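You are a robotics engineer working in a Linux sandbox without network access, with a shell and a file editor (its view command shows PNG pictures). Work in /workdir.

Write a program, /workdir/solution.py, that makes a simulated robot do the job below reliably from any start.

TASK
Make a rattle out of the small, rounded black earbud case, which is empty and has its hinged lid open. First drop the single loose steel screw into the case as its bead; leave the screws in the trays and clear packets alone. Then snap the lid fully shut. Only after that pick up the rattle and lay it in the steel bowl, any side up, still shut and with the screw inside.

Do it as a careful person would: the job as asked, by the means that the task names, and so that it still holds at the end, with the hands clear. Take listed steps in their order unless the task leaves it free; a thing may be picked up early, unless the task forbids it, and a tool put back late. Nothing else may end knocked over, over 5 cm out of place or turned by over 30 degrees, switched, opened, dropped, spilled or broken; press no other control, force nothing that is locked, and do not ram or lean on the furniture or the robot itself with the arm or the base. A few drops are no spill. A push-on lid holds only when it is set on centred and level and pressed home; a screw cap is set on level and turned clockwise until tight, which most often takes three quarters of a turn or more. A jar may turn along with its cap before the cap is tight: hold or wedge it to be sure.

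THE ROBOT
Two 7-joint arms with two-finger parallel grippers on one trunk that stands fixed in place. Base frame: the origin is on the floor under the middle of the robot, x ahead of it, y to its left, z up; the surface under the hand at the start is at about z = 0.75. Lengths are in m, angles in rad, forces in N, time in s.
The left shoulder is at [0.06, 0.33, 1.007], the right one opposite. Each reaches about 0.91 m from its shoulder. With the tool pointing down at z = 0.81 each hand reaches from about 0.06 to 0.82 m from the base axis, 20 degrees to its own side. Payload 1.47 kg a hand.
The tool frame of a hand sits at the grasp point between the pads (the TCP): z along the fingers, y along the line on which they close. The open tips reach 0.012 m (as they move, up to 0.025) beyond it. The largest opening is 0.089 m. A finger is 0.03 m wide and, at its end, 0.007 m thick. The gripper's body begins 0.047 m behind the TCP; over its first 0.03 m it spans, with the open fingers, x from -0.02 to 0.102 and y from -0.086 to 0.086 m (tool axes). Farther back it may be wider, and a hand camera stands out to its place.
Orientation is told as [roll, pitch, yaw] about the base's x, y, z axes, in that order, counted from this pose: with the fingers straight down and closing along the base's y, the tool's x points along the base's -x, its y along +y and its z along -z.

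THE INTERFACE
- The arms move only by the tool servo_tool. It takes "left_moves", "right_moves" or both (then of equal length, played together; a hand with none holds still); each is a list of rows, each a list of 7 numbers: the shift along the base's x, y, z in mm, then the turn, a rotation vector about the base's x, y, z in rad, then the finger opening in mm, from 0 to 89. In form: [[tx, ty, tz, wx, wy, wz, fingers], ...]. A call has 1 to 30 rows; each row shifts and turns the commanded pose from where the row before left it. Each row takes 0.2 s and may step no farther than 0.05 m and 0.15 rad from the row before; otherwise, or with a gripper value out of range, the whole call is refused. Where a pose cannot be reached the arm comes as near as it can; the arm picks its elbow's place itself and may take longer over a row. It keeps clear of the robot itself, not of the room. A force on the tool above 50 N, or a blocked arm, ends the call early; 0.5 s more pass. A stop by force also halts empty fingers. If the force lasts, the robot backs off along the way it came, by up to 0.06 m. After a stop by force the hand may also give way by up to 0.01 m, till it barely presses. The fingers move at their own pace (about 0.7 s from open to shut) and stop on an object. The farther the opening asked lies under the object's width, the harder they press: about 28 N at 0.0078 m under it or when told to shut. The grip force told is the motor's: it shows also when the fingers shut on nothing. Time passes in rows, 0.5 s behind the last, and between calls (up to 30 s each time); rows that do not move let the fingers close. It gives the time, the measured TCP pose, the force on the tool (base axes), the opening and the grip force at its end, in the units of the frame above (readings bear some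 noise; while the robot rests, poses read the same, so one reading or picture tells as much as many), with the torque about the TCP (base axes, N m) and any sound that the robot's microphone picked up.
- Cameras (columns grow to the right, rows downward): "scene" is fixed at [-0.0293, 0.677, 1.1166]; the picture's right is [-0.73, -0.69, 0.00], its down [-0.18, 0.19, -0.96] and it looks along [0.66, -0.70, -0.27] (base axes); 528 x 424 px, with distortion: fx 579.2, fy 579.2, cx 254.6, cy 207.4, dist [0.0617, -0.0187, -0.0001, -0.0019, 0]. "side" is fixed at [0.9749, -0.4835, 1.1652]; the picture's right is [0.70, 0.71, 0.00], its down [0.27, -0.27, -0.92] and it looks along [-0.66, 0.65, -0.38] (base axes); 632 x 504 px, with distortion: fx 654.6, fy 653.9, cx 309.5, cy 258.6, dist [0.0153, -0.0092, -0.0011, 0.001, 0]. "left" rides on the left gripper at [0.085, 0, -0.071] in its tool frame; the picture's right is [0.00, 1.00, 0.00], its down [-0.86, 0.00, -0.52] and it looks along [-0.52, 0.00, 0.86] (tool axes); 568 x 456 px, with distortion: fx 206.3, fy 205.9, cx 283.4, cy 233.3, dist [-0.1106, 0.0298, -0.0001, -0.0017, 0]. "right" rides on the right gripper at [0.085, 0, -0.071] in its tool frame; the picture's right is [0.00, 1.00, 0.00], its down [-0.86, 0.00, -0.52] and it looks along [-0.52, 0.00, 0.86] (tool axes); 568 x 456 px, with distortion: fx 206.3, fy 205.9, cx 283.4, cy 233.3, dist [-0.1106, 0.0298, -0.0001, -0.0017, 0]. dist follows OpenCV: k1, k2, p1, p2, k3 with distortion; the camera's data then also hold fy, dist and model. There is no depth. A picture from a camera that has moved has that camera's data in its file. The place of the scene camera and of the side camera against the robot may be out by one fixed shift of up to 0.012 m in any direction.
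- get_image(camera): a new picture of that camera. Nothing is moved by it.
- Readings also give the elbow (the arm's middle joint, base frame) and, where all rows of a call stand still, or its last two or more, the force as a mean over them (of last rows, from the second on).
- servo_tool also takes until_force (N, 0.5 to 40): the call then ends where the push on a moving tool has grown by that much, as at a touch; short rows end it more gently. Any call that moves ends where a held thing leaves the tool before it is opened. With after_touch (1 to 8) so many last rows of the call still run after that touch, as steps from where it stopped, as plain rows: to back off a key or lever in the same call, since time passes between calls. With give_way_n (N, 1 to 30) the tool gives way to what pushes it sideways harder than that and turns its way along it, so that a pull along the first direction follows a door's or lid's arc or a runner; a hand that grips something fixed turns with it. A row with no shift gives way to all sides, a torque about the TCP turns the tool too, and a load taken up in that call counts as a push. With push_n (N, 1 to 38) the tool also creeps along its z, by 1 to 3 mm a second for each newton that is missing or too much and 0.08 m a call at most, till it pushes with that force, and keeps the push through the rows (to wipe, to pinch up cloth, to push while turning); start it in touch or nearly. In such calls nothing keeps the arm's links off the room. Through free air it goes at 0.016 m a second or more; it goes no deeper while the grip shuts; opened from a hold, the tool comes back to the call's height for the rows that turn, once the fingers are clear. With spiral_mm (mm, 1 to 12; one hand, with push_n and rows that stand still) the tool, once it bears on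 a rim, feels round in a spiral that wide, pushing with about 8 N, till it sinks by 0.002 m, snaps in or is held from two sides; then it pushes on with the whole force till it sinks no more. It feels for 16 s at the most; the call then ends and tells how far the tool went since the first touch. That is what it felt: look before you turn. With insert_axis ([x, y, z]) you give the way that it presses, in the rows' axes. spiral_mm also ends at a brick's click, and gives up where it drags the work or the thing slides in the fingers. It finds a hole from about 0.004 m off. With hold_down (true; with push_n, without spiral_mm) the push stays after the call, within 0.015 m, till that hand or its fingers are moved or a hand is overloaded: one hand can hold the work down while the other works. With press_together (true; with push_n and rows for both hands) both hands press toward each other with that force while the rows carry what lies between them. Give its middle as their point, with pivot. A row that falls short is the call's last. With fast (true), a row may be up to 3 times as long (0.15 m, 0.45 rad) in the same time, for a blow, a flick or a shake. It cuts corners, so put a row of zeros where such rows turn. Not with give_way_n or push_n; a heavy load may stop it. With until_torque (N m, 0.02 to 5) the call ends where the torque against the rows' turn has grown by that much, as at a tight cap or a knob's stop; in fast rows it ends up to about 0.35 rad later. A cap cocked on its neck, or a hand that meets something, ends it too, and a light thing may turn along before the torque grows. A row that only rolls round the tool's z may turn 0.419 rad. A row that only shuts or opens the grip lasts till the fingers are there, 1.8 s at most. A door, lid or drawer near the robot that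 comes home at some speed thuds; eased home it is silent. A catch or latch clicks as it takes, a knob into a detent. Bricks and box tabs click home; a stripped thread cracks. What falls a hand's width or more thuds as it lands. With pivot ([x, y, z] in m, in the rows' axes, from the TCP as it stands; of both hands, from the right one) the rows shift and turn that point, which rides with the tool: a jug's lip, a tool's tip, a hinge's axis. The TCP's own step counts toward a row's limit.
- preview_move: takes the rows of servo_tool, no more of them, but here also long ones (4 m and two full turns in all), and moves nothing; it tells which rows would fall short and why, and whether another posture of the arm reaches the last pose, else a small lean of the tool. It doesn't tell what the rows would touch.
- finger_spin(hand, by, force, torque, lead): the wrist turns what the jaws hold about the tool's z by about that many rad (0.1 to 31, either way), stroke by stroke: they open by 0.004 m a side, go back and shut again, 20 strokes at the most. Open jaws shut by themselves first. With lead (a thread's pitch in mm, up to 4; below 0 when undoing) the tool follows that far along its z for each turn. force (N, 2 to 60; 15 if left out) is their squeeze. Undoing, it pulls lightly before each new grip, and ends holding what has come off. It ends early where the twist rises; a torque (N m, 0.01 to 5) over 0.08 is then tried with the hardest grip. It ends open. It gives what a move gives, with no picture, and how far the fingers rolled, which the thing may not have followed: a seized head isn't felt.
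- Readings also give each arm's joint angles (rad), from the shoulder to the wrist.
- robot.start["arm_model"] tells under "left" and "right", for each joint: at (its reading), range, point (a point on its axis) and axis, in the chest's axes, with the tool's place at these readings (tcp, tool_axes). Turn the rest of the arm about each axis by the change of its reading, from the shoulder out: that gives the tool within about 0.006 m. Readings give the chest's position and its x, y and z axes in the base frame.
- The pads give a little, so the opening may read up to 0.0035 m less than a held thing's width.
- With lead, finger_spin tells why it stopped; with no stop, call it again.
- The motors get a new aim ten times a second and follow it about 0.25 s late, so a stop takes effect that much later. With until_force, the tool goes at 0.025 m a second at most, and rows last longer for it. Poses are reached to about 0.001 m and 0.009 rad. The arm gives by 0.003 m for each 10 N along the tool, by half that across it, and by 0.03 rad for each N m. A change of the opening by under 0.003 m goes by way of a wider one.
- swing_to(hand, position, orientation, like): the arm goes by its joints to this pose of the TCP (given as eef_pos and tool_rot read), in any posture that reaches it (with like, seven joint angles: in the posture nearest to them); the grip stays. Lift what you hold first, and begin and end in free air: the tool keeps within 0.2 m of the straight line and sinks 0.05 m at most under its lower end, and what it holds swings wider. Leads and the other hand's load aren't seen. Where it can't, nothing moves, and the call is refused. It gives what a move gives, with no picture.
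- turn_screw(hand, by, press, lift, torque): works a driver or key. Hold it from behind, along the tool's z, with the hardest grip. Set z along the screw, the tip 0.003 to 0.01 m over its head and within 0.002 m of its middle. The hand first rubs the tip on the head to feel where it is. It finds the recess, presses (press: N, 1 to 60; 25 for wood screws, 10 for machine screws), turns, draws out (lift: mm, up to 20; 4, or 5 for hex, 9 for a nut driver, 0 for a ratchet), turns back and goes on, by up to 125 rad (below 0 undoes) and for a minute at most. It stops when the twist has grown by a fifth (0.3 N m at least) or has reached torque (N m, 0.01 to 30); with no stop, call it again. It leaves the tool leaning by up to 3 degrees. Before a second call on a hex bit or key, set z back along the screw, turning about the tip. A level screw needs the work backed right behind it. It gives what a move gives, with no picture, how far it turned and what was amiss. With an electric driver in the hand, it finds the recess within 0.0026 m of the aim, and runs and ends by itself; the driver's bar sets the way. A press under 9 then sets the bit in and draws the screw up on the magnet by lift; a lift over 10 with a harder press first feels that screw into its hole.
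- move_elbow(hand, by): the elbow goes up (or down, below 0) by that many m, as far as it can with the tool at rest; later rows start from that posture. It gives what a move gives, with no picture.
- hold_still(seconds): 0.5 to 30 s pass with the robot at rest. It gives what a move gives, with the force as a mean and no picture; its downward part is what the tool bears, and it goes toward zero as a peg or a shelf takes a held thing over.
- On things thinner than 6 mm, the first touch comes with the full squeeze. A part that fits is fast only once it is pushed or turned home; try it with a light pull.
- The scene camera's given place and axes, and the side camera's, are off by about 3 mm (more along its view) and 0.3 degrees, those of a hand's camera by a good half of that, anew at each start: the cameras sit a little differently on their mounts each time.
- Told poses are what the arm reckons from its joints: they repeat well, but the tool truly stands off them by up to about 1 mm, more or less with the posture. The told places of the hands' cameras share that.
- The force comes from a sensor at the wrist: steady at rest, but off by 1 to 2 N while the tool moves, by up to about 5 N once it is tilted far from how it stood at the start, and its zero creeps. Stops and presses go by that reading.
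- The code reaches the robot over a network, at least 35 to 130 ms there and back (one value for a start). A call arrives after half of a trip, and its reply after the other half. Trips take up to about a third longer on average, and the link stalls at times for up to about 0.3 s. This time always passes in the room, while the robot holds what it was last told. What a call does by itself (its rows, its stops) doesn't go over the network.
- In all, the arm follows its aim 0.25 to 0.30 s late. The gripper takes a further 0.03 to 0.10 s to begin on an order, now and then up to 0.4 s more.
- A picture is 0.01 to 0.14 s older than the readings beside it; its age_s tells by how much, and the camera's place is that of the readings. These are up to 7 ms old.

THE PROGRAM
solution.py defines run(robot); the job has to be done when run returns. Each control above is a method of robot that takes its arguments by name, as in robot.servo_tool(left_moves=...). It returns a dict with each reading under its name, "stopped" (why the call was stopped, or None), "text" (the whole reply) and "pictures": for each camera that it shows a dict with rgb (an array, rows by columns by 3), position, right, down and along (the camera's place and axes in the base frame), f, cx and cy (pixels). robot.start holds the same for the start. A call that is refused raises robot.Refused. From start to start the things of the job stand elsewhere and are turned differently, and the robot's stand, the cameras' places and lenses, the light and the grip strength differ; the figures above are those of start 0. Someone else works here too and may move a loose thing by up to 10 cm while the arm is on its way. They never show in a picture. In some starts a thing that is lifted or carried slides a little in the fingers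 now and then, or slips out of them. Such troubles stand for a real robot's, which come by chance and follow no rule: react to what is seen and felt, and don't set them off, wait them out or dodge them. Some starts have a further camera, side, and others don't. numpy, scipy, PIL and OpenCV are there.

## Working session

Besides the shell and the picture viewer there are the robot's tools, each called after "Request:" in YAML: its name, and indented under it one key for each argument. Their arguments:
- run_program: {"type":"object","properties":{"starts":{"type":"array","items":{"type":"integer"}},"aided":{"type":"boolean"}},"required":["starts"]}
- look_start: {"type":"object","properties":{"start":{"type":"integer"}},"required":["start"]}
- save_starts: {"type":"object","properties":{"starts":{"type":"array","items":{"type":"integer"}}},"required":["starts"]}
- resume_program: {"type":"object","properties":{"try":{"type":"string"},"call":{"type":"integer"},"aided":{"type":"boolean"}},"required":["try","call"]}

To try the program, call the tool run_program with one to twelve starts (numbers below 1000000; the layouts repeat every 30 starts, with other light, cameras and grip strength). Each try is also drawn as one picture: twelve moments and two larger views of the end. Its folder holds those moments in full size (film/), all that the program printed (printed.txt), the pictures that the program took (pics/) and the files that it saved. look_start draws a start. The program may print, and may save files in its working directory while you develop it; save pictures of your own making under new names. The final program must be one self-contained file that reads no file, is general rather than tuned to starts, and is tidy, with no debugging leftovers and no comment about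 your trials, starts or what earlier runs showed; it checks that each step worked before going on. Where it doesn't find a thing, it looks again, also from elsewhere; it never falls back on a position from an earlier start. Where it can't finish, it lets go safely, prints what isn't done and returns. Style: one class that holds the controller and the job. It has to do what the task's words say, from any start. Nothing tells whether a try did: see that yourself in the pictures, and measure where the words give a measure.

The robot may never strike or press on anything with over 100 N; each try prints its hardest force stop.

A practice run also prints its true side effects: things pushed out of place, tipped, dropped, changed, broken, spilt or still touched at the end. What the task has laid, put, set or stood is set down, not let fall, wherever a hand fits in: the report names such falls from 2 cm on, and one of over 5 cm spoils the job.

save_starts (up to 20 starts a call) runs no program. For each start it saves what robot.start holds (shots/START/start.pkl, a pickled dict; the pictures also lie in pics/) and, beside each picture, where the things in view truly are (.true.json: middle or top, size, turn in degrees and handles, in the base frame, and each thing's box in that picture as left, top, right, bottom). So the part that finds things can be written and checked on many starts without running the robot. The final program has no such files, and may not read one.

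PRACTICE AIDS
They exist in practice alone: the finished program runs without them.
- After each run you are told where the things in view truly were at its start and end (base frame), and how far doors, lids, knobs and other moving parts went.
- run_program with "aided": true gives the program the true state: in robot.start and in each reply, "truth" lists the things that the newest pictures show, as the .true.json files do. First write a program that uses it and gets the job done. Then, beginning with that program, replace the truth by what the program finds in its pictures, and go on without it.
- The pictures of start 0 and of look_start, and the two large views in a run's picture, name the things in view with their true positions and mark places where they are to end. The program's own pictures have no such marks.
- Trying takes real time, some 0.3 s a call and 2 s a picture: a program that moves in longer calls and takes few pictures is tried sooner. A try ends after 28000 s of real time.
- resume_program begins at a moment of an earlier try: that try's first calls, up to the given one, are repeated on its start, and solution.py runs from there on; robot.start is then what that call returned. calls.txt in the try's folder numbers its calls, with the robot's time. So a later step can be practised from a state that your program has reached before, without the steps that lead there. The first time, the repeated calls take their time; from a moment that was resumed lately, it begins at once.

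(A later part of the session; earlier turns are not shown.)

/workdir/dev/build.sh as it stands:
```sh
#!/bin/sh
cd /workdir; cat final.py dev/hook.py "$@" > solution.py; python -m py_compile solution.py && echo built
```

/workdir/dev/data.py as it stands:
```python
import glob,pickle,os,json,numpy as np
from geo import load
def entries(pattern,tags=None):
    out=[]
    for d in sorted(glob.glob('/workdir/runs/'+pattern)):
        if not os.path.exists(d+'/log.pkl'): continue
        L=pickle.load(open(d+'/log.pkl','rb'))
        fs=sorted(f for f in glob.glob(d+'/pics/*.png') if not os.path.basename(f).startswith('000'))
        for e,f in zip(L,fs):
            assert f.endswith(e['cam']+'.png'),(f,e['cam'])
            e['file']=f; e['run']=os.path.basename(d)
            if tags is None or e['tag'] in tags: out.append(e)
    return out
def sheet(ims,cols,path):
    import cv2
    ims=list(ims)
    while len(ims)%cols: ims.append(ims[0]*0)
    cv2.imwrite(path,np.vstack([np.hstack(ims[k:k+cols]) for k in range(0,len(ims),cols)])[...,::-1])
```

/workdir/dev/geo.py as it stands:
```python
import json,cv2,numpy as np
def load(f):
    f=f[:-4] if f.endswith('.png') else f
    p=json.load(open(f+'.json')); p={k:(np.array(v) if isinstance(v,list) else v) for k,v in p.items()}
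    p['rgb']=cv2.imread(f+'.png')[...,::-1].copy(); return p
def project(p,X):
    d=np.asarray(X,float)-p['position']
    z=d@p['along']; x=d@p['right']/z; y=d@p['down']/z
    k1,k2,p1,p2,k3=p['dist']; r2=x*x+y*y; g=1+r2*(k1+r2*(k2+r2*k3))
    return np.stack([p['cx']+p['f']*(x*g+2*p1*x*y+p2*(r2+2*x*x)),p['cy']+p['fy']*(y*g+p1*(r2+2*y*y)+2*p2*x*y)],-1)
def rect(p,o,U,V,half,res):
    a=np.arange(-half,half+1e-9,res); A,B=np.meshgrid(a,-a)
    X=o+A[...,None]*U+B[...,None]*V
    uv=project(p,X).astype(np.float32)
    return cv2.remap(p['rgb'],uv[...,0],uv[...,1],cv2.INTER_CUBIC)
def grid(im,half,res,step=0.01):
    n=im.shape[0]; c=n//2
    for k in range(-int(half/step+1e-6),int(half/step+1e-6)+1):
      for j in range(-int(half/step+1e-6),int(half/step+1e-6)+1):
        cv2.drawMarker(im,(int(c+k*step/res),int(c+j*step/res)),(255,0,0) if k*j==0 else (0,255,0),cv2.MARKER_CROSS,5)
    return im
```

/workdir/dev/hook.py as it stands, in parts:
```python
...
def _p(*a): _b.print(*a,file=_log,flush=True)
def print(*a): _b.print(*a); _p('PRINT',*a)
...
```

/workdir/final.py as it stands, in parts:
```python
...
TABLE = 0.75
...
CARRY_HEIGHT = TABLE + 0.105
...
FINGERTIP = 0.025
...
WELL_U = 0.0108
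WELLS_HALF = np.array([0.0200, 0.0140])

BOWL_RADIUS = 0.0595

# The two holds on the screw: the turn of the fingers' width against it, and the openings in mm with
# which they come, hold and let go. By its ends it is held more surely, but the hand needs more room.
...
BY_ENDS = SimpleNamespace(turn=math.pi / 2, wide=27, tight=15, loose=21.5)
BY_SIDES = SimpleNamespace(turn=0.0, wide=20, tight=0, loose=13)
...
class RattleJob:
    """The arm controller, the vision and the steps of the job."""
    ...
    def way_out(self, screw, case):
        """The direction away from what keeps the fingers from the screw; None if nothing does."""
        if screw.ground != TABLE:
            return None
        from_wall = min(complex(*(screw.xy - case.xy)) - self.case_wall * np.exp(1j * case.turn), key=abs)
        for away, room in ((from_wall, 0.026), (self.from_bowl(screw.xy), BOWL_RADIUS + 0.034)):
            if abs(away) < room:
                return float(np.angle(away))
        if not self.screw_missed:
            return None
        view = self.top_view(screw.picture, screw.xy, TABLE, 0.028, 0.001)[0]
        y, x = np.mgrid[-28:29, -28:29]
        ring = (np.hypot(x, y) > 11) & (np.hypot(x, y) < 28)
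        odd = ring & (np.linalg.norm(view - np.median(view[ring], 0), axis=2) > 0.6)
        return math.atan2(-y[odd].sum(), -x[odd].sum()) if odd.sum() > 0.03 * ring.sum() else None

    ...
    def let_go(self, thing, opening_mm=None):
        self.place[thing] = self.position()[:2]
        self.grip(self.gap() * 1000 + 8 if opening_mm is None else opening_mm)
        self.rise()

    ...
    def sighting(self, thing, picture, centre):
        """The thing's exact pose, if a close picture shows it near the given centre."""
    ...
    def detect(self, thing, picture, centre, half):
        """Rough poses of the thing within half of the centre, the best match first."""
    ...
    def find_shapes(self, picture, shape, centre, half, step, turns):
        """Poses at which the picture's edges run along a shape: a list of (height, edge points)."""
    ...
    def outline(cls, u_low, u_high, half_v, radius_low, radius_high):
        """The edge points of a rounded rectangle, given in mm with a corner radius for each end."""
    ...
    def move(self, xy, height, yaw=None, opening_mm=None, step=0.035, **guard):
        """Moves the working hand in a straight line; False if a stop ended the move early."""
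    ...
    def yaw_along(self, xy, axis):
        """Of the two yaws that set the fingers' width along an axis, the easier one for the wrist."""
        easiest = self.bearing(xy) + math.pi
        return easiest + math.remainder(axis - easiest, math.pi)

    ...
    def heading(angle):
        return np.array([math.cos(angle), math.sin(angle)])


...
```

```bash
cd /workdir && grep -v "PIC" runs/032_start3299/log.txt | sed 's/J \[[^]]*\]//' | cut -c1-190 | head -75
```

```text
1 44.2 r rise>move [0.4663, 0.0592, 0.8562] [-0.007, 0.0, 2.704] F [-0.3, -0.1, 0.0] gap 0.0269  
2 46.4 r examine>look>look>move [0.419, -0.1968, 0.8553] [0.005, -0.001, -2.786] F [-0.5, -0.3, 0.1] gap 0.0269  
     bowl ([0.437, 0.138, 0.773], 36.0) screw ([0.467, 0.059, 0.752], -114.0)
   SIGHT case [ 0.497  -0.1652] 318 score 0.82 True ERR [-2.   1.8] 0
4 50.3 r calibrate>look>look>move [0.4893, -0.0814, 0.8546] [-0.002, 0.002, 1.663] F [-0.3, 0.1, -0.5] gap 0.0269  
     bowl ([0.437, 0.138, 0.773], 36.0) screw ([0.467, 0.059, 0.752], -114.0)
   SIGHT case [ 0.4995 -0.1648] 318 score 0.83 True ERR [0.5 2.3] 0
   SIGHT case [ 0.4988 -0.166 ] 318 score 0.83 True ERR [-0.3  1. ] 0
   ONCASE None [0.467, 0.059, 0.752] {'right': np.complex128(0.0011049938767421115-0.00116517330805739j)}
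6 55.1 r examine>look>look>move [0.4051, -0.0007, 0.8553] [-0.002, -0.004, -2.377] F [0.0, -0.2, -0.1] gap 0.0269  
     bowl ([0.437, 0.138, 0.773], 36.0) screw ([0.467, 0.059, 0.752], -114.0)
   SIGHT screw [0.4665 0.06  ] 65 score 26.19  ERR [-0.5  1. ] -1
PRINT hold 27
8 57.9 r load_screw>pinch>move [0.4663, 0.0608, 0.855] [0.003, -0.002, 2.707] F [-0.1, -0.2, 0.0] gap 0.0269  
9 58.7 r load_screw>pinch>move [0.4657, 0.0601, 0.8315] [-0.002, 0.0, 2.71] F [0.2, 0.0, -0.1] gap 0.0269  
10 60.5 r load_screw>pinch>touch_down>move [0.4656, 0.06, 0.8195] [-0.002, 0.0, 2.709] F [-0.2, -0.1, -0.1] gap 0.0269  ['stopped in row 6 (right hand): the force on the tool changed by as m
11 64.2 r load_screw>pinch>touch_down>move [0.466, 0.0604, 0.7801] [-0.002, 0.0, 2.709] F [-0.2, -0.2, 0.5] gap 0.0269  ['stopped in row 16 (right hand): the force on the tool changed by as 
12 65.0 r load_screw>pinch>move [0.4663, 0.0595, 0.7797] [-0.004, 0.0, 2.709] F [0.1, -0.5, 1.9] gap 0.0269  
13 66.0 r load_screw>pinch>grip [0.4663, 0.0593, 0.7784] [0.005, 0.004, 2.709] F [-0.3, 0.0, 0.0] gap 0.0147  
14 67.7 r load_screw>rise>move [0.4666, 0.0592, 0.8553] [-0.004, 0.0, 2.709] F [-0.2, 0.2, -0.4] gap 0.0147  
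PRINT The screw did not come up with the fingers.
15 70.3 r examine>look>look>move [0.4383, 0.0926, 0.8555] [0.004, -0.002, -2.3] F [-0.2, -0.4, -0.2] gap 0.0147  
     bowl ([0.438, 0.138, 0.773], 32.0) screw ([0.468, 0.062, 0.752], -114.0)
   SIGHT bowl None [0.495 0.156] [0.438, 0.138, 0.773]
17 71.4 r find>look>look>move [0.4386, 0.0923, 0.9096] [-0.003, -0.002, -2.302] F [0.0, -0.4, -0.3] gap 0.0147  
     bowl ([0.438, 0.138, 0.773], 32.0) screw ([0.468, 0.062, 0.752], -114.0)
   GUESS bowl [([0.438, 0.14], 0.66)] [0.438, 0.138, 0.773]
19 72.7 r examine>look>look>move [0.3852, 0.0734, 0.8552] [0.005, 0.0, -2.25] F [-0.1, 0.0, 0.1] gap 0.0147  
     bowl ([0.438, 0.138, 0.773], 32.0) screw ([0.468, 0.062, 0.752], -114.0)
   SIGHT bowl [0.437 0.141] 0 score 0.52  ERR [-1.  3.] -32
21 75.3 r examine>look>look>move [0.4181, -0.1953, 0.8552] [-0.004, 0.0, -2.782] F [-0.2, -0.1, 0.0] gap 0.0147  
     bowl ([0.438, 0.138, 0.773], 32.0) screw ([0.468, 0.062, 0.752], -114.0)
   SIGHT case [ 0.4988 -0.166 ] 318 score 0.82 True ERR [-0.3  1. ] 0
   ONCASE None [0.468, 0.062, 0.752] {'right': np.complex128(0.0011049938767421115-0.00116517330805739j)}
23 77.4 r examine>look>look>move [0.4048, 0.0013, 0.855] [0.005, -0.004, -2.38] F [0.1, 0.2, -0.1] gap 0.0147  
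     bowl ([0.438, 0.138, 0.773], 32.0) screw ([0.468, 0.062, 0.752], -114.0)
   SIGHT screw [0.4675 0.0625] 65 score 25.24  ERR [-0.5  0.5] -1
PRINT drag -69
25 80.3 r drag_screw>drag_screw>pinch>move [0.4721, 0.0524, 0.8557] [-0.007, 0.009, -1.196] F [-0.3, -0.1, -0.1] gap 0.0269  
26 81.3 r drag_screw>drag_screw>pinch>move [0.4712, 0.0517, 0.8303] [0.001, -0.007, -1.199] F [-0.3, -0.2, -0.1] gap 0.0269  
27 85.9 r drag_screw>pinch>touch_down>move [0.4717, 0.0517, 0.7755] [0.0, 0.005, -1.199] F [-0.3, 0.0, 0.5] gap 0.0269  ['stopped in row 20 (right hand): the force on the tool changed by as 
28 86.8 r drag_screw>drag_screw>pinch>move [0.4712, 0.0526, 0.7754] [0.002, 0.0, -1.201] F [0.3, 0.9, 2.0] gap 0.0269  
29 88.0 r drag_screw>drag_screw>pinch>grip [0.471, 0.0528, 0.7752] [0.002, 0.0, -1.201] F [-0.5, -0.4, 3.1] gap 0.006  
30 89.7 r load_screw>drag_screw>drag_screw>move [0.4806, 0.0287, 0.7784] [0.002, 0.0, -1.201] F [-0.3, 0.2, 0.0] gap 0.006  
31 90.7 r drag_screw>drag_screw>let_go>grip [0.4805, 0.0288, 0.7784] [0.002, 0.0, -1.201] F [-0.3, 0.1, 0.0] gap 0.0269  
32 92.5 r drag_screw>let_go>rise>move [0.4803, 0.0284, 0.8546] [0.002, 0.0, -1.201] F [-0.1, 0.1, -0.3] gap 0.0269  
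33 95.7 r examine>look>look>move [0.42, -0.1947, 0.8547] [-0.005, 0.0, -2.786] F [-0.4, -0.1, 0.0] gap 0.0269  
     bowl ([0.438, 0.138, 0.773], 32.0) screw ([0.478, 0.038, 0.752], -68.0)
   SIGHT case [ 0.4988 -0.1665] 318 score 0.82 True ERR [-0.3  0.5] 0
   ONCASE None [0.478, 0.038, 0.752] {'right': np.complex128(0.0011049938767421115-0.00116517330805739j)}
35 97.6 r examine>look>look>move [0.4158, -0.0267, 0.8551] [-0.002, -0.003, -2.43] F [0.4, -0.1, -0.1] gap 0.0269  
     bowl ([0.438, 0.138, 0.773], 32.0) screw ([0.478, 0.038, 0.752], -68.0)
   SIGHT screw [0.4776 0.0392] 115 score 25.56  ERR [-0.4  1.2] 3
37 98.7 r examine>look>look>move [0.4133, -0.0177, 0.855] [0.003, 0.003, -2.421] F [0.0, 0.3, 0.0] gap 0.0269  
     bowl ([0.438, 0.138, 0.773], 32.0) screw ([0.478, 0.038, 0.752], -68.0)
   SIGHT screw [0.4776 0.0392] 115 score 24.79  ERR [-0.4  1.2] 3
PRINT hold 20
39 101.5 r load_screw>pinch>move [0.4778, 0.0394, 0.8554] [-0.002, 0.002, -1.132] F [-0.1, 0.2, 0.2] gap 0.02  
40 102.5 r load_screw>pinch>move [0.4774, 0.0389, 0.8306] [-0.004, 0.0, -1.134] F [0.0, 0.1, 0.1] gap 0.02  
41 107.1 r load_screw>pinch>touch_down>move [0.4779, 0.0392, 0.7758] [0.003, -0.004, -1.134] F [-0.3, 0.0, 0.7] gap 0.02  ['stopped in row 20 (right hand): the force on the tool changed by a
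42 107.9 r load_screw>pinch>move [0.4776, 0.0392, 0.7759] [0.005, -0.005, -1.134] F [1.0, -0.3, 2.2] gap 0.0196  
43 108.9 r load_screw>pinch>grip [0.4776, 0.0396, 0.7753] [0.0, 0.0, -1.134] F [0.8, 0.2, 2.7] gap 0.0053  
44 110.7 r load_screw>rise>move [0.4771, 0.0388, 0.8543] [0.002, 0.0, -1.133] F [0.2, 0.0, 0.1] gap 0.0053  
45 116.7 r find_in_passing>look>look>move [0.4907, -0.0823, 0.854] [0.0, 0.002, 1.681] F [0.3, 0.3, 0.3] gap 0.0053  
     bowl ([0.438, 0.138, 0.773], 32.0) screw ([0.491, -0.083, 0.832], 96.0)
   SIGHT case [ 0.498  -0.1658] 318 score 0.82 True ERR [-1.   1.3] 0
47 121.2 r load_screw>drop_screw>move [0.4893, -0.1593, 0.8561] [-0.002, -0.002, -2.308] F [0.0, 0.2, 0.6] gap 0.0053  
48 122.3 r load_screw>drop_screw>move [0.4872, -0.1604, 0.8116] [-0.001, -0.002, -2.309] F [-0.1, 0.1, 0.3] gap 0.0053  
49 123.7 r load_screw>drop_screw>move [0.4888, -0.1603, 0.7981] [0.005, 0.002, -2.302] F [0.0, 0.2, 0.3] gap 0.0053  
50 124.7 r load_screw>drop_screw>let_go>grip [0.4898, -0.1607, 0.7985] [0.005, 0.002, -2.302] F [-0.1, 0.1, 0.1] gap 0.0129  
51 126.1 r drop_screw>let_go>rise>move [0.4887, -0.1603, 0.8546] [0.0, -0.002, -2.304] F [-0.1, 0.0, 0.1] gap 0.0129  
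52 127.5 r examine>look>look>move [0.4183, -0.1958, 0.8543] [-0.004, 0.007, -2.789] F [-0.2, 0.1, 0.2] gap 0.0129  
     bowl ([0.438, 0.138, 0.773], 32.0) screw ([0.494, -0.159, 0.761], -132.0)
   SIGHT case [ 0.4988 -0.1662] 318 score 0.82 True ERR [-0.3  0.8] 0
54 131.2 r screw_on_case>look>look>move [0.491, -0.0824, 0.8567] [0.005, -0.003, 1.688] F [-0.1, 0.1, 0.1] gap 0.0129  
```

```bash
cd /workdir && cat > dev/margins.py <<'E'
import sys,glob; sys.path[:0]=['/workdir','/workdir/dev']
import numpy as np, types
from geo import load
import final
from multiprocessing import Pool
def one(d):
    R=types.SimpleNamespace(start={'left_finger_gap':0,'right_finger_gap':0})
    J=final.RattleJob(R); J.screw_inside=True
    fs=[f for f in sorted(glob.glob(d+'/pics/*.png')) if '000_' not in f]
    bowl=[];other=[];case=[];screw=[]
    last=load(fs[-1]); end=last['position'][:2]
    for f in fs:
        p=load(f)
        if p['position'][2]>0.94: continue
        c=p['position'][:2]
        b=J.detect('bowl',p,c,0.04)[0]
        if np.linalg.norm(c-end)<0.03: bowl.append(round(b.score,2))
        else: other.append(b.score)
    s=J.sighting('case',last,end)
    return d.split('start')[-1],bowl,round(max(other),2),s and (round(s.score,2),s.open)
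if __name__=='__main__':
    ds=sorted(d for g in sys.argv[1:] for d in glob.glob('runs/'+g))
    with Pool(4) as P:
        for r in P.map(one,ds): print(*r)
E
nproc; time python dev/margins.py '025_*' '026_*' '027_*'
```

```text
2
1020 [0.64, 0.61, 0.65, 0.66] 0.24 (0.8, False)
1051 [0.54, 0.53, 0.52] 0.23 (0.85, False)
1082 [0.66, 0.6, 0.65] 0.24 (0.8, False)
1113 [0.55, 0.6, 0.56] 0.27 (0.85, False)
1144 [0.63, 0.58, 0.62] 0.25 (0.83, False)
1175 [0.58, 0.58, 0.56] 0.21 (0.89, False)
1206 [0.62, 0.62, 0.62] 0.26 (0.82, False)
1237 [0.6, 0.64, 0.66, 0.62] 0.24 (0.8, False)
1268 [0.61, 0.49, 0.49] 0.25 (0.88, False)
1299 [0.62, 0.65, 0.65, 0.65] 0.21 (0.83, False)
2020 [0.61, 0.64, 0.6] 0.24 (0.85, False)
2051 [0.64, 0.67, 0.69, 0.62] 0.19 (0.77, False)
2082 [0.61, 0.64, 0.63, 0.64, 0.62] 0.24 (0.83, False)
2113 [0.66, 0.61, 0.65] 0.24 (0.83, False)
2144 [0.63, 0.62, 0.64, 0.61] 0.22 (0.82, False)
2175 [0.63, 0.63, 0.64] 0.23 (0.86, False)
2206 [0.6, 0.62, 0.65, 0.61] 0.23 (0.8, False)
2237 [0.56, 0.59, 0.61, 0.55] 0.19 (0.83, False)
2268 [0.63, 0.66, 0.65, 0.65] 0.26 (0.8, False)
2299 [0.58, 0.63, 0.68, 0.66] 0.22 (0.75, False)
3020 [0.74, 0.62, 0.62, 0.58] 0.76 (0.83, False)
3051 [0.48, 0.5, 0.51, 0.46] 0.54 (0.8, False)
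3082 [0.61, 0.57, 0.58, 0.57] 0.24 (0.76, False)
3113 [0.61, 0.65, 0.67, 0.66] 0.23 (0.83, False)
3144 [0.63, 0.64, 0.66, 0.67] 0.23 (0.77, False)
3175 [0.61, 0.59, 0.66] 0.24 (0.8, False)
3206 [0.59, 0.59, 0.61, 0.56] 0.2 (0.79, False)
3237 [0.59, 0.6, 0.56] 0.25 (0.85, False)
3268 [0.62, 0.62, 0.65] 0.22 (0.8, False)
3299 [0.5, 0.46, 0.54] 0.19 (0.88, False)
real	0m13.957s
user	0m25.954s
sys	0m1.017s
```

```bash
cd /workdir && cat > dev/falsebowl.py <<'E'
import sys,glob; sys.path[:0]=['/workdir','/workdir/dev']
import numpy as np, types
from geo import load
import final
from multiprocessing import Pool
def one(d):
    R=types.SimpleNamespace(start={'left_finger_gap':0,'right_finger_gap':0})
    J=final.RattleJob(R)
    fs=[f for f in sorted(glob.glob(d+'/pics/*.png')) if '000_' not in f]
    det=[(f[-13:-4],p['position'][2],J.detect('bowl',p,p['position'][:2],(0.2,0.3))) for f in fs for p in [load(f)]]
    true=[b[0].xy for _,_,b in det if b[0].score>0.44]
    fal=[(round(q.score,2),n,round(z,2),round(1000*min(np.linalg.norm(q.xy-t) for t in true))) for n,z,b in det for q in b if min(np.linalg.norm(q.xy-t) for t in true)>0.012]
    surv=max(b[0].score for n,z,b in det[:4])
    return d.split('start')[-1],'survey %.2f'%surv,sorted(fal)[::-1][:2]
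if __name__=='__main__':
    ds=sorted(d for g in sys.argv[1:] for d in glob.glob('runs/'+g))
    with Pool(2) as P:
        for r in P.map(one,ds): print(*r)
E
time python dev/falsebowl.py '025_*' '026_*' '027_*' | sed 's/np.float64//g'
```

```text
1020 survey 0.82 [(0.33, '048_right', (0.93), 394), (0.33, '/008_left', (1.0), 27)]
1051 survey 0.63 [(0.3, '015_right', (1.0), 359), (0.29, '022_right', (0.93), 288)]
1082 survey 0.72 [(0.3, '/082_left', (0.93), 26), (0.29, '063_right', (0.93), 25)]
1113 survey 0.69 [(0.33, '016_right', (1.0), 261), (0.32, '018_right', (1.0), 188)]
1144 survey 0.73 [(0.32, '018_right', (1.0), 195), (0.3, '062_right', (0.93), 28)]
1175 survey 0.74 [(0.35, '016_right', (1.0), 345), (0.33, '037_right', (0.93), 336)]
1206 survey 0.79 [(0.3, '016_right', (1.0), 23), (0.28, '079_right', (0.93), 22)]
1237 survey 0.83 [(0.31, '015_right', (1.0), 439), (0.3, '015_right', (1.0), 358)]
1268 survey 0.74 [(0.35, '047_right', (0.93), 318), (0.33, '036_right', (0.93), 318)]
1299 survey 0.59 [(0.31, '/068_left', (0.93), 21), (0.31, '/008_left', (1.0), 18)]
2020 survey 0.54 [(0.36, '073_right', (0.93), 23), (0.33, '046_right', (0.93), 211)]
2051 survey 0.82 [(0.34, '036_right', (0.93), 310), (0.33, '047_right', (0.92), 310)]
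2082 survey 0.79 [(0.32, '047_right', (0.93), 320), (0.32, '036_right', (0.93), 321)]
2113 survey 0.77 [(0.36, '/008_left', (1.0), 24), (0.34, '093_right', (0.93), 26)]
2144 survey 0.85 [(0.35, '/081_left', (0.93), 18), (0.31, '016_right', (1.0), 422)]
2175 survey 0.79 [(0.36, '075_right', (0.93), 24), (0.35, '036_right', (0.93), 271)]
2206 survey 0.77 [(0.32, '/010_left', (1.0), 26), (0.29, '/010_left', (1.0), 23)]
2237 survey 0.86 [(0.32, '048_right', (0.93), 334), (0.32, '/081_left', (0.93), 27)]
2268 survey 0.58 [(0.36, '/080_left', (0.93), 24), (0.34, '/068_left', (0.93), 23)]
2299 survey 0.79 [(0.34, '/085_left', (0.93), 25), (0.34, '/068_left', (0.98), 23)]
3020 survey 0.77 [(0.34, '080_right', (0.93), 27), (0.3, '069_right', (0.93), 29)]
3051 survey 0.81 [(0.33, '016_right', (1.0), 431), (0.29, '023_right', (0.93), 359)]
3082 survey 0.78 [(0.31, '037_right', (0.93), 424), (0.31, '/081_left', (0.93), 14)]
3113 survey 0.73 [(0.37, '/081_left', (0.93), 21), (0.33, '/081_left', (0.93), 22)]
3144 survey 0.63 [(0.35, '047_right', (0.92), 382), (0.34, '036_right', (0.92), 382)]
3175 survey 0.77 [(0.3, '063_right', (0.93), 29), (0.29, '036_right', (0.93), 338)]
3206 survey 0.85 [(0.35, '047_right', (0.92), 356), (0.33, '/080_left', (0.93), 24)]
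3237 survey 0.77 [(0.33, '018_right', (1.0), 177), (0.32, '016_right', (1.0), 298)]
3268 survey 0.85 [(0.33, '016_right', (1.0), 450), (0.32, '/083_left', (0.93), 24)]
3299 survey 0.49 [(0.34, '016_right', (1.0), 358), (0.3, '121_right', (0.93), 25)]
real	0m23.504s
user	0m40.623s
sys	0m4.894s
```

```bash
cd /workdir && cat > dev/lowbowl.py <<'E'
import sys,glob; sys.path[:0]=['/workdir','/workdir/dev']
import numpy as np, types, cv2
from geo import load,project
from data import sheet
import final
R=types.SimpleNamespace(start={'left_finger_gap':0,'right_finger_gap':0})
J=final.RattleJob(R)
ims=[]
for f in ['025_start1268/pics/087','025_start1268/pics/095','027_start3051/pics/069','027_start3051/pics/098','027_start3299/pics/131','025_start1051/pics/08']:
    f=sorted(glob.glob('runs/'+f+'*.png'))[-1]; p=load(f)
    b=J.detect('bowl',p,p['position'][:2],0.04)[0]
    a=np.radians(np.arange(0,360,10)); X=np.c_[b.xy[0]+.0595*np.cos(a),b.xy[1]+.0595*np.sin(a),a*0+0.796]
    im=p['rgb'].copy()
    for u,v in project(p,X): cv2.circle(im,(int(u),int(v)),1,(255,0,0),-1)
    cv2.putText(im,'%.2f'%b.score,(110,20),0,0.6,(255,255,0),2)
    ims.append(im[:300,90:480])
sheet(ims,3,'dev/lowbowl.png')
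E
python dev/lowbowl.py
```

```text
(no output)
```

View /workdir/dev/lowbowl.png

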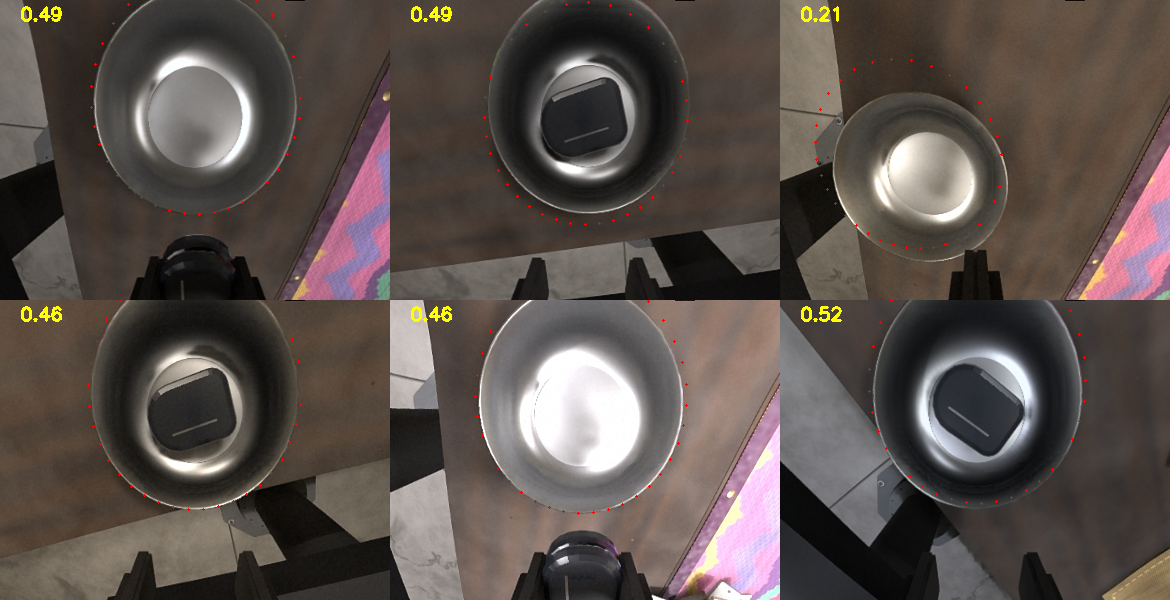

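```bash
cd /workdir && python - <<'E'
import glob,json
S=set()
for f in glob.glob('shots/*/**/*.true.json',recursive=True):
    j=json.load(open(f)); j=j if isinstance(j,list) else j.get('things',j.get('truth'))
    for t in j:
        if t['name']=='steel bowl': S.add((tuple(t['size']),t['centre'][2]))
print(S)
E
cat > dev/radius.py <<'E'
import sys,glob; sys.path[:0]=['/workdir','/workdir/dev']
import numpy as np, types
from geo import load
import final
R=types.SimpleNamespace(start={'left_finger_gap':0,'right_finger_gap':0})
J=final.RattleJob(R)
rs=[56,57,57.5,58,58.5,59,59.5,60,61]
rows=[];surv=[]
for d in sorted(glob.glob('runs/02[567]_*')):
    fs=[f for f in sorted(glob.glob(d+'/pics/*.png')) if '000_' not in f]
    end=load(fs[-1])['position'][:2]
    for f in fs:
        p=load(f); c=p['position'][:2]
        if p['position'][2]<0.94 and np.linalg.norm(c-end)<0.02:
            rows.append([J.find_shapes(p,[(0.796,J.outline(-r,r,r,r,r))],c,0.03,0.001,[0.0])[0].score for r in rs])
    surv.append(np.max([[J.find_shapes(p,[(0.796,J.outline(-r,r,r,r,r))],end,0.11,0.001,[0.0])[0].score for r in rs] for p in map(load,fs[:4])],0))
np.set_printoptions(precision=2,suppress=True)
print(rs)
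for A in (np.array(rows),np.array(surv)):
    print('min ',A.min(0)); print('p10 ',np.percentile(A,10,axis=0)); print('mean',A.mean(0)); print('best r',np.unique(np.array(rs)[A.argmax(1)],return_counts=True))
E
python dev/radius.py
```

```text
{((0.12, 0.117, 0.046), 0.773)}
[56, 57, 57.5, 58, 58.5, 59, 59.5, 60, 61]
min  [0.4  0.43 0.46 0.49 0.54 0.52 0.46 0.42 0.35]
p10  [0.45 0.47 0.5  0.53 0.58 0.57 0.54 0.48 0.4 ]
mean [0.57 0.59 0.61 0.62 0.63 0.62 0.61 0.58 0.51]
best r (array([56. , 57. , 57.5, 58. , 58.5, 59. , 59.5, 60. , 61. ]), array([30,  4,  5,  6, 15, 10, 21, 11,  5]))
min  [0.47 0.45 0.45 0.44 0.44 0.44 0.49 0.54 0.39]
p10  [0.5  0.53 0.54 0.56 0.57 0.59 0.59 0.58 0.54]
mean [0.58 0.63 0.66 0.68 0.71 0.73 0.74 0.75 0.69]
best r (array([58.5, 59. , 59.5, 60. , 61. ]), array([ 1,  2,  4, 13, 10]))
```

```bash
cd /workdir && cat > dev/radius2.py <<'E'
import sys,glob; sys.path[:0]=['/workdir','/workdir/dev']
import numpy as np, types
from geo import load
import final
from multiprocessing import Pool
R=types.SimpleNamespace(start={'left_finger_gap':0,'right_finger_gap':0})
J=final.RattleJob(R)
ring=lambda r:J.outline(-r,r,r,r,r)
models={m:[(0.796,np.vstack([ring(r) for r in m]))] for m in [(59.5,),(58.5,),(57,59.5),(56.5,60),(57.5,60),(56,58,60),(58,60)]}
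def one(d):
    fs=[f for f in sorted(glob.glob(d+'/pics/*.png')) if '000_' not in f]
    ps=list(map(load,fs)); end=ps[-1]['position'][:2]
    det={m:[J.find_shapes(p,sh,p['position'][:2],(0.2,0.3),0.001,[0.0]) for p in ps] for m,sh in models.items()}
    true=[b[0].xy for b in det[(59.5,)] if b[0].score>0.44]
    out={}
    for m in models:
        close=[b[0].score for p,b in zip(ps,det[m]) if p['position'][2]<0.94 and np.linalg.norm(p['position'][:2]-end)<0.02]
        surv=max(b[0].score for b in det[m][:4])
        far=max(q.score for b in det[m] for q in b if min(np.linalg.norm(q.xy-t) for t in true)>0.012)
        out[m]=(min(close),surv,far)
    return out
if __name__=='__main__':
    with Pool(2) as P: res=P.map(one,sorted(glob.glob('runs/02[567]_*')))
    np.set_printoptions(precision=2,suppress=True)
    for m in models:
        A=np.array([r[m] for r in res]); print(m,'close',np.sort(A[:,0])[:3],'survey',np.sort(A[:,1])[:3],'false',np.sort(A[:,2])[::-1][:3])
E
time python dev/radius2.py
```

```text
(59.5,) close [0.46 0.46 0.49] survey [0.49 0.54 0.58] false [0.37 0.36 0.36]
(58.5,) close [0.54 0.54 0.54] survey [0.44 0.53 0.54] false [0.44 0.4  0.39]
(57, 59.5) close [0.49 0.5  0.5 ] survey [0.42 0.49 0.52] false [0.42 0.37 0.36]
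(56.5, 60) close [0.44 0.46 0.46] survey [0.4  0.47 0.51] false [0.4  0.35 0.34]
(57.5, 60) close [0.46 0.47 0.49] survey [0.41 0.5  0.53] false [0.41 0.36 0.35]
(56, 58, 60) close [0.45 0.45 0.46] survey [0.41 0.46 0.49] false [0.41 0.36 0.34]
(58, 60) close [0.47 0.48 0.5 ] survey [0.42 0.5  0.54] false [0.36 0.35 0.35]
real	2m17.757s
user	4m12.609s
sys	0m14.674s
```

```bash
cd /workdir && cat > dev/radius3.py <<'E'
import sys,glob; sys.path[:0]=['/workdir','/workdir/dev']
import numpy as np, types
from geo import load
from data import entries
import final
from multiprocessing import Pool
R=types.SimpleNamespace(start={'left_finger_gap':0,'right_finger_gap':0})
J=final.RattleJob(R)
models={r:[(0.796,J.outline(-r,r,r,r,r))] for r in (59.5,59,58.5)}
def one(d):
    fs=[f for f in sorted(glob.glob(d+'/pics/*.png')) if '000_' not in f]
    ps=list(map(load,fs)); end=ps[-1]['position'][:2]
    det={m:[J.find_shapes(p,sh,p['position'][:2],(0.2,0.3),0.001,[0.0]) for p in ps] for m,sh in models.items()}
    true=[b[0].xy for b in det[59.5] if b[0].score>0.44]
    out={}
    for m in models:
        close=[b[0].score for p,b in zip(ps,det[m]) if p['position'][2]<0.94 and np.linalg.norm(p['position'][:2]-end)<0.02]
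        surv=max(b[0].score for b in det[m][:4])
        far=max(q.score for b in det[m] for q in b if min(np.linalg.norm(q.xy-t) for t in true)>0.04)
        out[m]=(min(close),surv,far)
    return out
if __name__=='__main__':
    with Pool(2) as P: res=P.map(one,sorted(glob.glob('runs/02[567]_*')))
    np.set_printoptions(precision=2,suppress=True)
    E=[e for e in entries('0[012]*') if 'steel bowl' in e['T']]
    E=[(p,np.array(e['T']['steel bowl']['centre'][:2])) for e in E for p in [load(e['file'])] if p['position'][2]<0.94 and np.linalg.norm(p['position'][:2]-e['T']['steel bowl']['centre'][:2])<0.012]
    for m in models:
        A=np.array([r[m] for r in res]); print(m,'close',np.sort(A[:,0])[:3],'survey',np.sort(A[:,1])[:3],'far false',np.sort(A[:,2])[::-1][:3])
        D=[(1000*np.linalg.norm(b.xy-t),b.score) for p,t in E for b in J.find_shapes(p,models[m],p['position'][:2],0.04,0.001,[0.0])[:1]]
        D=np.array(D); print('   aided n',len(D),'err mean %.1f max %.1f'%(D[:,0].mean(),D[:,0].max()),'scores',np.sort(D[:,1])[:4])
E
time python dev/radius3.py
```

```text
59.5 close [0.46 0.46 0.49] survey [0.49 0.54 0.58] far false [0.35 0.35 0.35]
   aided n 224 err mean 1.7 max 6.2 scores [0.38 0.49 0.49 0.49]
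59 close [0.52 0.53 0.53] survey [0.44 0.53 0.56] far false [0.36 0.36 0.36]
   aided n 224 err mean 1.7 max 5.7 scores [0.42 0.5  0.5  0.51]
58.5 close [0.54 0.54 0.54] survey [0.44 0.53 0.54] far false [0.38 0.37 0.37]
   aided n 224 err mean 1.9 max 4.6 scores [0.48 0.48 0.48 0.48]
real	1m28.712s
user	2m10.055s
sys	0m6.017s
```

```bash
cd /workdir && python - <<'E'
s=open('final.py').read()
def rep(a,b):
    global s
    assert s.count(a)==1,(s.count(a),a)
    s=s.replace(a,b)
rep('''WELLS_HALF = np.array([0.0200, 0.0140])

BOWL_RADIUS = 0.0595
''','''WELLS_HALF = np.array([0.0200, 0.0140])

# The bowl, to the middle of its rim.
BOWL_RADIUS = 0.0585
''')
rep('BOWL_RADIUS + 0.034','BOWL_RADIUS + 0.035')
open('final.py','w').write(s)
E
cat > dev/x16.py <<'E'
MAX_STEPS=30
class _X(_Dev):
    todo=None
    def drop_screw(s,hold):
        s.robot.get_image(camera='scene'); s.robot.get_image(camera=s.hand)
        T=s.robot.T; b=np.array(T['steel bowl']['centre'][:2])
        if s.todo is None:
            d=s.place['screw']-b; s.dir=math.atan2(d[1],d[0]); s.todo=[(19,0),(24,25),(29,90),(31,45),(37,50)]
        _p('RES held; bowl',T['steel bowl']['centre'],T['steel bowl']['yaw'])
        if not s.todo: raise RuntimeError('dev end')
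        rim,rel=s.todo.pop(0); xy=b+(0.0595+rim/1000)*s.heading(s.dir)
        s.move(xy,CARRY_HEIGHT,s.yaw_along(xy,s.dir+math.radians(rel))); s.move(xy,TABLE+FINGERTIP+0.003,step=0.005,until_force=2)
        s.let_go('screw',hold.loose); s.robot.get_image(camera='scene'); s.robot.get_image(camera=s.hand); t=T['screw']; b=np.array(T['steel bowl']['centre'][:2])
        s.place['bowl']=b-0.06*s.heading(s.dir); s.holds=[BY_ENDS,BY_SIDES]
        _p('RES put',rim,rel,'rim %.0f'%(1000*np.linalg.norm(t['centre'][:2]-b)-59.5),'rel yaw %.0f'%((t['yaw']-math.degrees(s.dir))%180),'bowl',T['steel bowl']['centre'],T['steel bowl']['yaw'])
    def drag_screw(s,screw,direction):
        _p('RES drag'); super().drag_screw(screw,direction)
    def hold_for(s,screw,case):
        h=super().hold_for(screw,case); _p('RES hold',h.wide); return h
_JOB=_X
E
sh dev/build.sh dev/x16.py
```

```text
built
```

Request:
run_program:
  starts: [59,41,58]
  aided: true

```text
start 59: the program ran to its end; ended at 234 s after 156 calls; force stops 0; side effects: none; picture: runs/033_start59/film.png
truly, at the start (base frame, m): screw middle [0.467, 0.059, 0.752], turned -114.0 degrees; earbud case middle [0.499, -0.166, 0.76], turned -42.0 degrees; earbud case lid middle [0.52, -0.144, 0.789], turned to 100.0 degrees (shut 0.0, open 100.0); steel bowl middle [0.498, 0.156, 0.773], turned 17.0 degrees; blanking plate middle [0.618, -0.015, 0.782], turned -97.0 degrees; blanking plate middle [0.554, -0.026, 0.768], turned 180.0 degrees; blanking plate middle [0.603, -0.023, 0.766], turned 37.0 degrees; blanking plate middle [0.642, -0.011, 0.764], turned -96.0 degrees; blanking plate middle [0.606, -0.05, 0.765], turned -180.0 degrees; jute sacking middle [0.624, -0.394, 0.76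], its own corners [[0.422, -0.165, 0.753], [0.519, -0.696, 0.752], [0.849, -0.636, 0.754], [0.746, -0.126, 0.754]], 70% lying open; blanking plate middle [0.676, -0.039, 0.774], turned 152.0 degrees; green bottle cap middle [0.591, -0.088, 0.762], turned -90.0 degrees; socket insert middle [0.671, -0.028, 0.76], turned 7.0 degrees; piano switch rocker middle [0.729, 0.173, 0.771], turned to 0.0 degrees (shut 0.0, open 10.0); black phone middle [0.599, -0.199, 0.759], turned -71.0 degrees; fennel sachet middle [0.605, -0.089, 0.754], its own corners [[0.564, -0.054, 0.754], [0.564, -0.124, 0.754], [0.645, -0.124, 0.754], [0.645, -0.054, 0.754]], 100% lying open
truly, at the end (base frame, m): screw middle [0.47, 0.064, 0.752], turned 32.0 degrees; earbud case middle [0.499, -0.166, 0.76], turned -42.0 degrees; earbud case lid middle [0.52, -0.144, 0.789], turned to 100.0 degrees (shut 0.0, open 100.0); steel bowl middle [0.499, 0.157, 0.773], turned 18.0 degrees; green card scrap middle [0.61, 0.484, 0.753], its own corners [[0.581, 0.5, 0.753], [0.616, 0.452, 0.753], [0.639, 0.468, 0.752], [0.604, 0.516, 0.754]], 100% lying open; jute sacking middle [0.624, -0.394, 0.76], its own corners [[0.422, -0.165, 0.753], [0.519, -0.696, 0.752], [0.849, -0.636, 0.754], [0.746, -0.126, 0.754]], 70% lying open; clear wrapper middle [0.634, 0.375, 0.754], its own corners [[0.663, 0.318, 0.752], [0.68, 0.417, 0.752], [0.61, 0.433, 0.755], [0.585, 0.337, 0.752]], 98% lying open; black phone middle [0.599, -0.199, 0.759], turned -71.0 degrees; clear wrapper middle [0.698, 0.561, 0.755], its own corners [[0.652, 0.536, 0.752], [0.726, 0.518, 0.764], [0.745, 0.582, 0.752], [0.667, 0.605, 0.754]], 95% lying open
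truly, parts that move: earbud case lid turns from 0 (shut) to 100 (open) degrees: 100 at the start, 100 to 100 on the way, 100 at the end; piano switch rocker turns from 0 (shut) to 10 (open) degrees: 0 at the start, 0 to 0 on the way, 0 at the end
The screw did not come up with the fingers.
Stopped: dev end.
Not done: the screw is not in the case; the lid is not shut; the rattle is not in the bowl.

start 41: the program ran to its end; ended at 285 s after 181 calls; force stops 0; side effects: none; picture: runs/033_start41/film.png
truly, at the start (base frame, m): screw middle [0.405, 0.152, 0.752], turned 158.0 degrees; earbud case middle [0.549, -0.117, 0.76], turned -42.0 degrees; earbud case lid middle [0.57, -0.094, 0.789], turned to 100.0 degrees (shut 0.0, open 100.0); steel bowl middle [0.506, 0.234, 0.773], turned -17.0 degrees; jute sacking middle [0.674, -0.344, 0.76], its own corners [[0.472, -0.115, 0.753], [0.569, -0.646, 0.752], [0.899, -0.586, 0.754], [0.796, -0.077, 0.754]], 70% lying open; black phone middle [0.649, -0.149, 0.759], turned -71.0 degrees; blanking plate middle [0.604, 0.024, 0.768], turned 180.0 degrees; blanking plate middle [0.668, 0.035, 0.782], turned -97.0 degrees; blanking plate middle [0.653, 0.027, 0.766], turned 37.0 degrees; blanking plate middle [0.656, 0.0, 0.765], turned -180.0 degrees; green bottle cap middle [0.641, -0.038, 0.762], turned -90.0 degrees; blanking plate middle [0.692, 0.039, 0.764], turned -97.0 degrees; fennel sachet middle [0.655, -0.039, 0.754], its own corners [[0.614, -0.004, 0.754], [0.614, -0.074, 0.754], [0.695, -0.074, 0.754], [0.695, -0.004, 0.754]], 100% lying open; small oil bottle middle [0.753, -0.104, 0.765], turned 111.0 degrees; blanking plate middle [0.726, 0.011, 0.774], turned 152.0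 degrees; socket insert middle [0.721, 0.022, 0.76], turned 7.0 degrees
truly, at the end (base frame, m): screw middle [0.435, 0.172, 0.752], turned 180.0 degrees; earbud case middle [0.549, -0.117, 0.76], turned -42.0 degrees; earbud case lid middle [0.57, -0.094, 0.789], turned to 100.0 degrees (shut 0.0, open 100.0); steel bowl middle [0.507, 0.235, 0.773], turned -17.0 degrees; jute sacking middle [0.674, -0.344, 0.76], its own corners [[0.472, -0.115, 0.753], [0.569, -0.646, 0.752], [0.899, -0.586, 0.754], [0.796, -0.077, 0.754]], 70% lying open
truly, parts that move: earbud case lid turns from 0 (shut) to 100 (open) degrees: 100 at the start, 100 to 100 on the way, 100 at the end; piano switch rocker turns from 0 (shut) to 10 (open) degrees: 0 at the start, 0 to 0 on the way, 0 at the end
The screw did not come up with the fingers.
The screw did not come up with the fingers.
Stopped: dev end.
Not done: the screw is not in the case; the lid is not shut; the rattle is not in the bowl.

start 58: the program ran to its end; ended at 214 s after 131 calls; force stops 0; side effects: none; picture: runs/033_start58/film.png
truly, at the start (base frame, m): screw middle [0.522, 0.189, 0.752], turned 36.0 degrees; earbud case middle [0.499, -0.117, 0.76], turned -42.0 degrees; earbud case lid middle [0.52, -0.094, 0.789], turned to 100.0 degrees (shut 0.0, open 100.0); steel bowl middle [0.506, 0.3, 0.773], turned -99.0 degrees; black phone middle [0.599, -0.149, 0.759], turned -71.0 degrees; green bottle cap middle [0.591, -0.038, 0.762], turned -90.0 degrees; blanking plate middle [0.554, 0.024, 0.768], turned 180.0 degrees; fennel sachet middle [0.605, -0.039, 0.754], its own corners [[0.564, -0.004, 0.754], [0.564, -0.074, 0.754], [0.645, -0.074, 0.754], [0.645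, -0.004, 0.754]], 100% lying open; blanking plate middle [0.606, 0.0, 0.765], turned -180.0 degrees; blanking plate middle [0.618, 0.035, 0.782], turned -97.0 degrees; blanking plate middle [0.603, 0.027, 0.766], turned 37.0 degrees; jute sacking middle [0.624, -0.344, 0.76], its own corners [[0.422, -0.115, 0.753], [0.519, -0.646, 0.752], [0.849, -0.586, 0.754], [0.746, -0.077, 0.754]], 70% lying open; small oil bottle middle [0.703, -0.104, 0.765], turned 111.0 degrees; blanking plate middle [0.642, 0.039, 0.764], turned -97.0 degrees; blanking plate middle [0.676, 0.011, 0.774], turned 152.0 degrees; oil bottle cap middle [0.724, -0.095, 0.766], turned 111.0 degrees
truly, at the end (base frame, m): screw middle [0.518, 0.207, 0.752], turned 60.0 degrees; earbud case middle [0.499, -0.117, 0.76], turned -42.0 degrees; earbud case lid middle [0.52, -0.094, 0.789], turned to 100.0 degrees (shut 0.0, open 100.0); steel bowl middle [0.505, 0.302, 0.773], turned -98.0 degrees; jute sacking middle [0.624, -0.344, 0.76], its own corners [[0.422, -0.115, 0.753], [0.519, -0.646, 0.752], [0.849, -0.586, 0.754], [0.746, -0.077, 0.754]], 70% lying open; clear wrapper middle [0.634, 0.425, 0.754], its own corners [[0.663, 0.368, 0.752], [0.68, 0.467, 0.752], [0.61, 0.483, 0.755], [0.585, 0.386, 0.752]], 98% lying open; green card scrap middle [0.61, 0.534, 0.753], its own corners [[0.581, 0.55, 0.753], [0.616, 0.501, 0.753], [0.639, 0.518, 0.752], [0.604, 0.566, 0.754]], 100% lying open; black phone middle [0.599, -0.149, 0.759], turned -71.0 degrees
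truly, parts that move: earbud case lid turns from 0 (shut) to 100 (open) degrees: 100 at the start, 100 to 100 on the way, 100 at the end; piano switch rocker turns from 0 (shut) to 10 (open) degrees: 0 at the start, 0 to 0 on the way, 0 at the end
Stopped: dev end.
Not done: the screw is not in the case; the lid is not shut; the rattle is not in the bowl.
```

```bash
cd /workdir && for d in runs/033_*; do echo $d; grep -E "^RES|^PRINT The" $d/log.txt | cut -c1-120; done; echo; grep -h "touch_down" runs/033_*/log.txt | grep pinch | awk '{print $7}' | tr -d ']' | awk '{printf "%.3f\n",$1}' | sort | uniq -c
```

```text
runs/033_start41
RES hold 27
RES held; bowl [0.506, 0.234, 0.773] -17.0
RES put 19 0 rim 20 rel yaw 89 bowl [0.506, 0.234, 0.773] -17.0
RES hold 27
RES held; bowl [0.506, 0.234, 0.773] -17.0
RES put 24 25 rim 23 rel yaw 115 bowl [0.506, 0.234, 0.773] -17.0
RES hold 27
RES held; bowl [0.506, 0.234, 0.773] -17.0
RES put 29 90 rim 28 rel yaw 179 bowl [0.506, 0.234, 0.773] -17.0
RES hold 27
PRINT The screw did not come up with the fingers.
RES drag
RES hold 20
PRINT The screw did not come up with the fingers.
RES hold 27
RES held; bowl [0.507, 0.235, 0.773] -17.0
RES put 31 45 rim 31 rel yaw 135 bowl [0.507, 0.235, 0.773] -17.0
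RES hold 27
RES held; bowl [0.507, 0.235, 0.773] -17.0
RES put 37 50 rim 37 rel yaw 140 bowl [0.507, 0.235, 0.773] -17.0
RES hold 27
RES held; bowl [0.507, 0.235, 0.773] -17.0
runs/033_start58
RES hold 27
RES held; bowl [0.506, 0.3, 0.773] -99.0
RES put 19 0 rim 18 rel yaw 91 bowl [0.506, 0.3, 0.773] -99.0
RES hold 27
RES held; bowl [0.506, 0.3, 0.773] -99.0
RES put 24 25 rim 22 rel yaw 115 bowl [0.506, 0.3, 0.773] -99.0
RES hold 27
RES held; bowl [0.506, 0.3, 0.773] -99.0
RES put 29 90 rim 29 rel yaw 180 bowl [0.506, 0.3, 0.773] -99.0
RES hold 27
RES held; bowl [0.505, 0.302, 0.773] -98.0
RES put 31 45 rim 31 rel yaw 136 bowl [0.505, 0.302, 0.773] -98.0
RES hold 27
RES held; bowl [0.505, 0.302, 0.773] -98.0
RES put 37 50 rim 37 rel yaw 140 bowl [0.505, 0.302, 0.773] -98.0
RES hold 27
RES held; bowl [0.505, 0.302, 0.773] -98.0
runs/033_start59
RES hold 27
RES held; bowl [0.498, 0.156, 0.773] 17.0
RES put 19 0 rim 18 rel yaw 91 bowl [0.498, 0.156, 0.773] 17.0
RES hold 27
RES held; bowl [0.498, 0.156, 0.773] 17.0
RES put 24 25 rim 25 rel yaw 115 bowl [0.498, 0.156, 0.773] 17.0
RES hold 27
RES held; bowl [0.498, 0.156, 0.773] 17.0
RES put 29 90 rim 29 rel yaw 180 bowl [0.498, 0.156, 0.773] 17.0
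RES hold 27
PRINT The screw did not come up with the fingers.
RES drag
RES hold 20
RES held; bowl [0.499, 0.157, 0.773] 18.0
RES put 31 45 rim 31 rel yaw 44 bowl [0.499, 0.157, 0.773] 18.0
RES hold 27
RES held; bowl [0.499, 0.157, 0.773] 18.0
RES put 37 50 rim 39 rel yaw 141 bowl [0.499, 0.157, 0.773] 18.0
RES hold 27
RES held; bowl [0.499, 0.157, 0.773] 18.0

     20 0.775
      1 0.776
      1 0.778
      2 0.812
```

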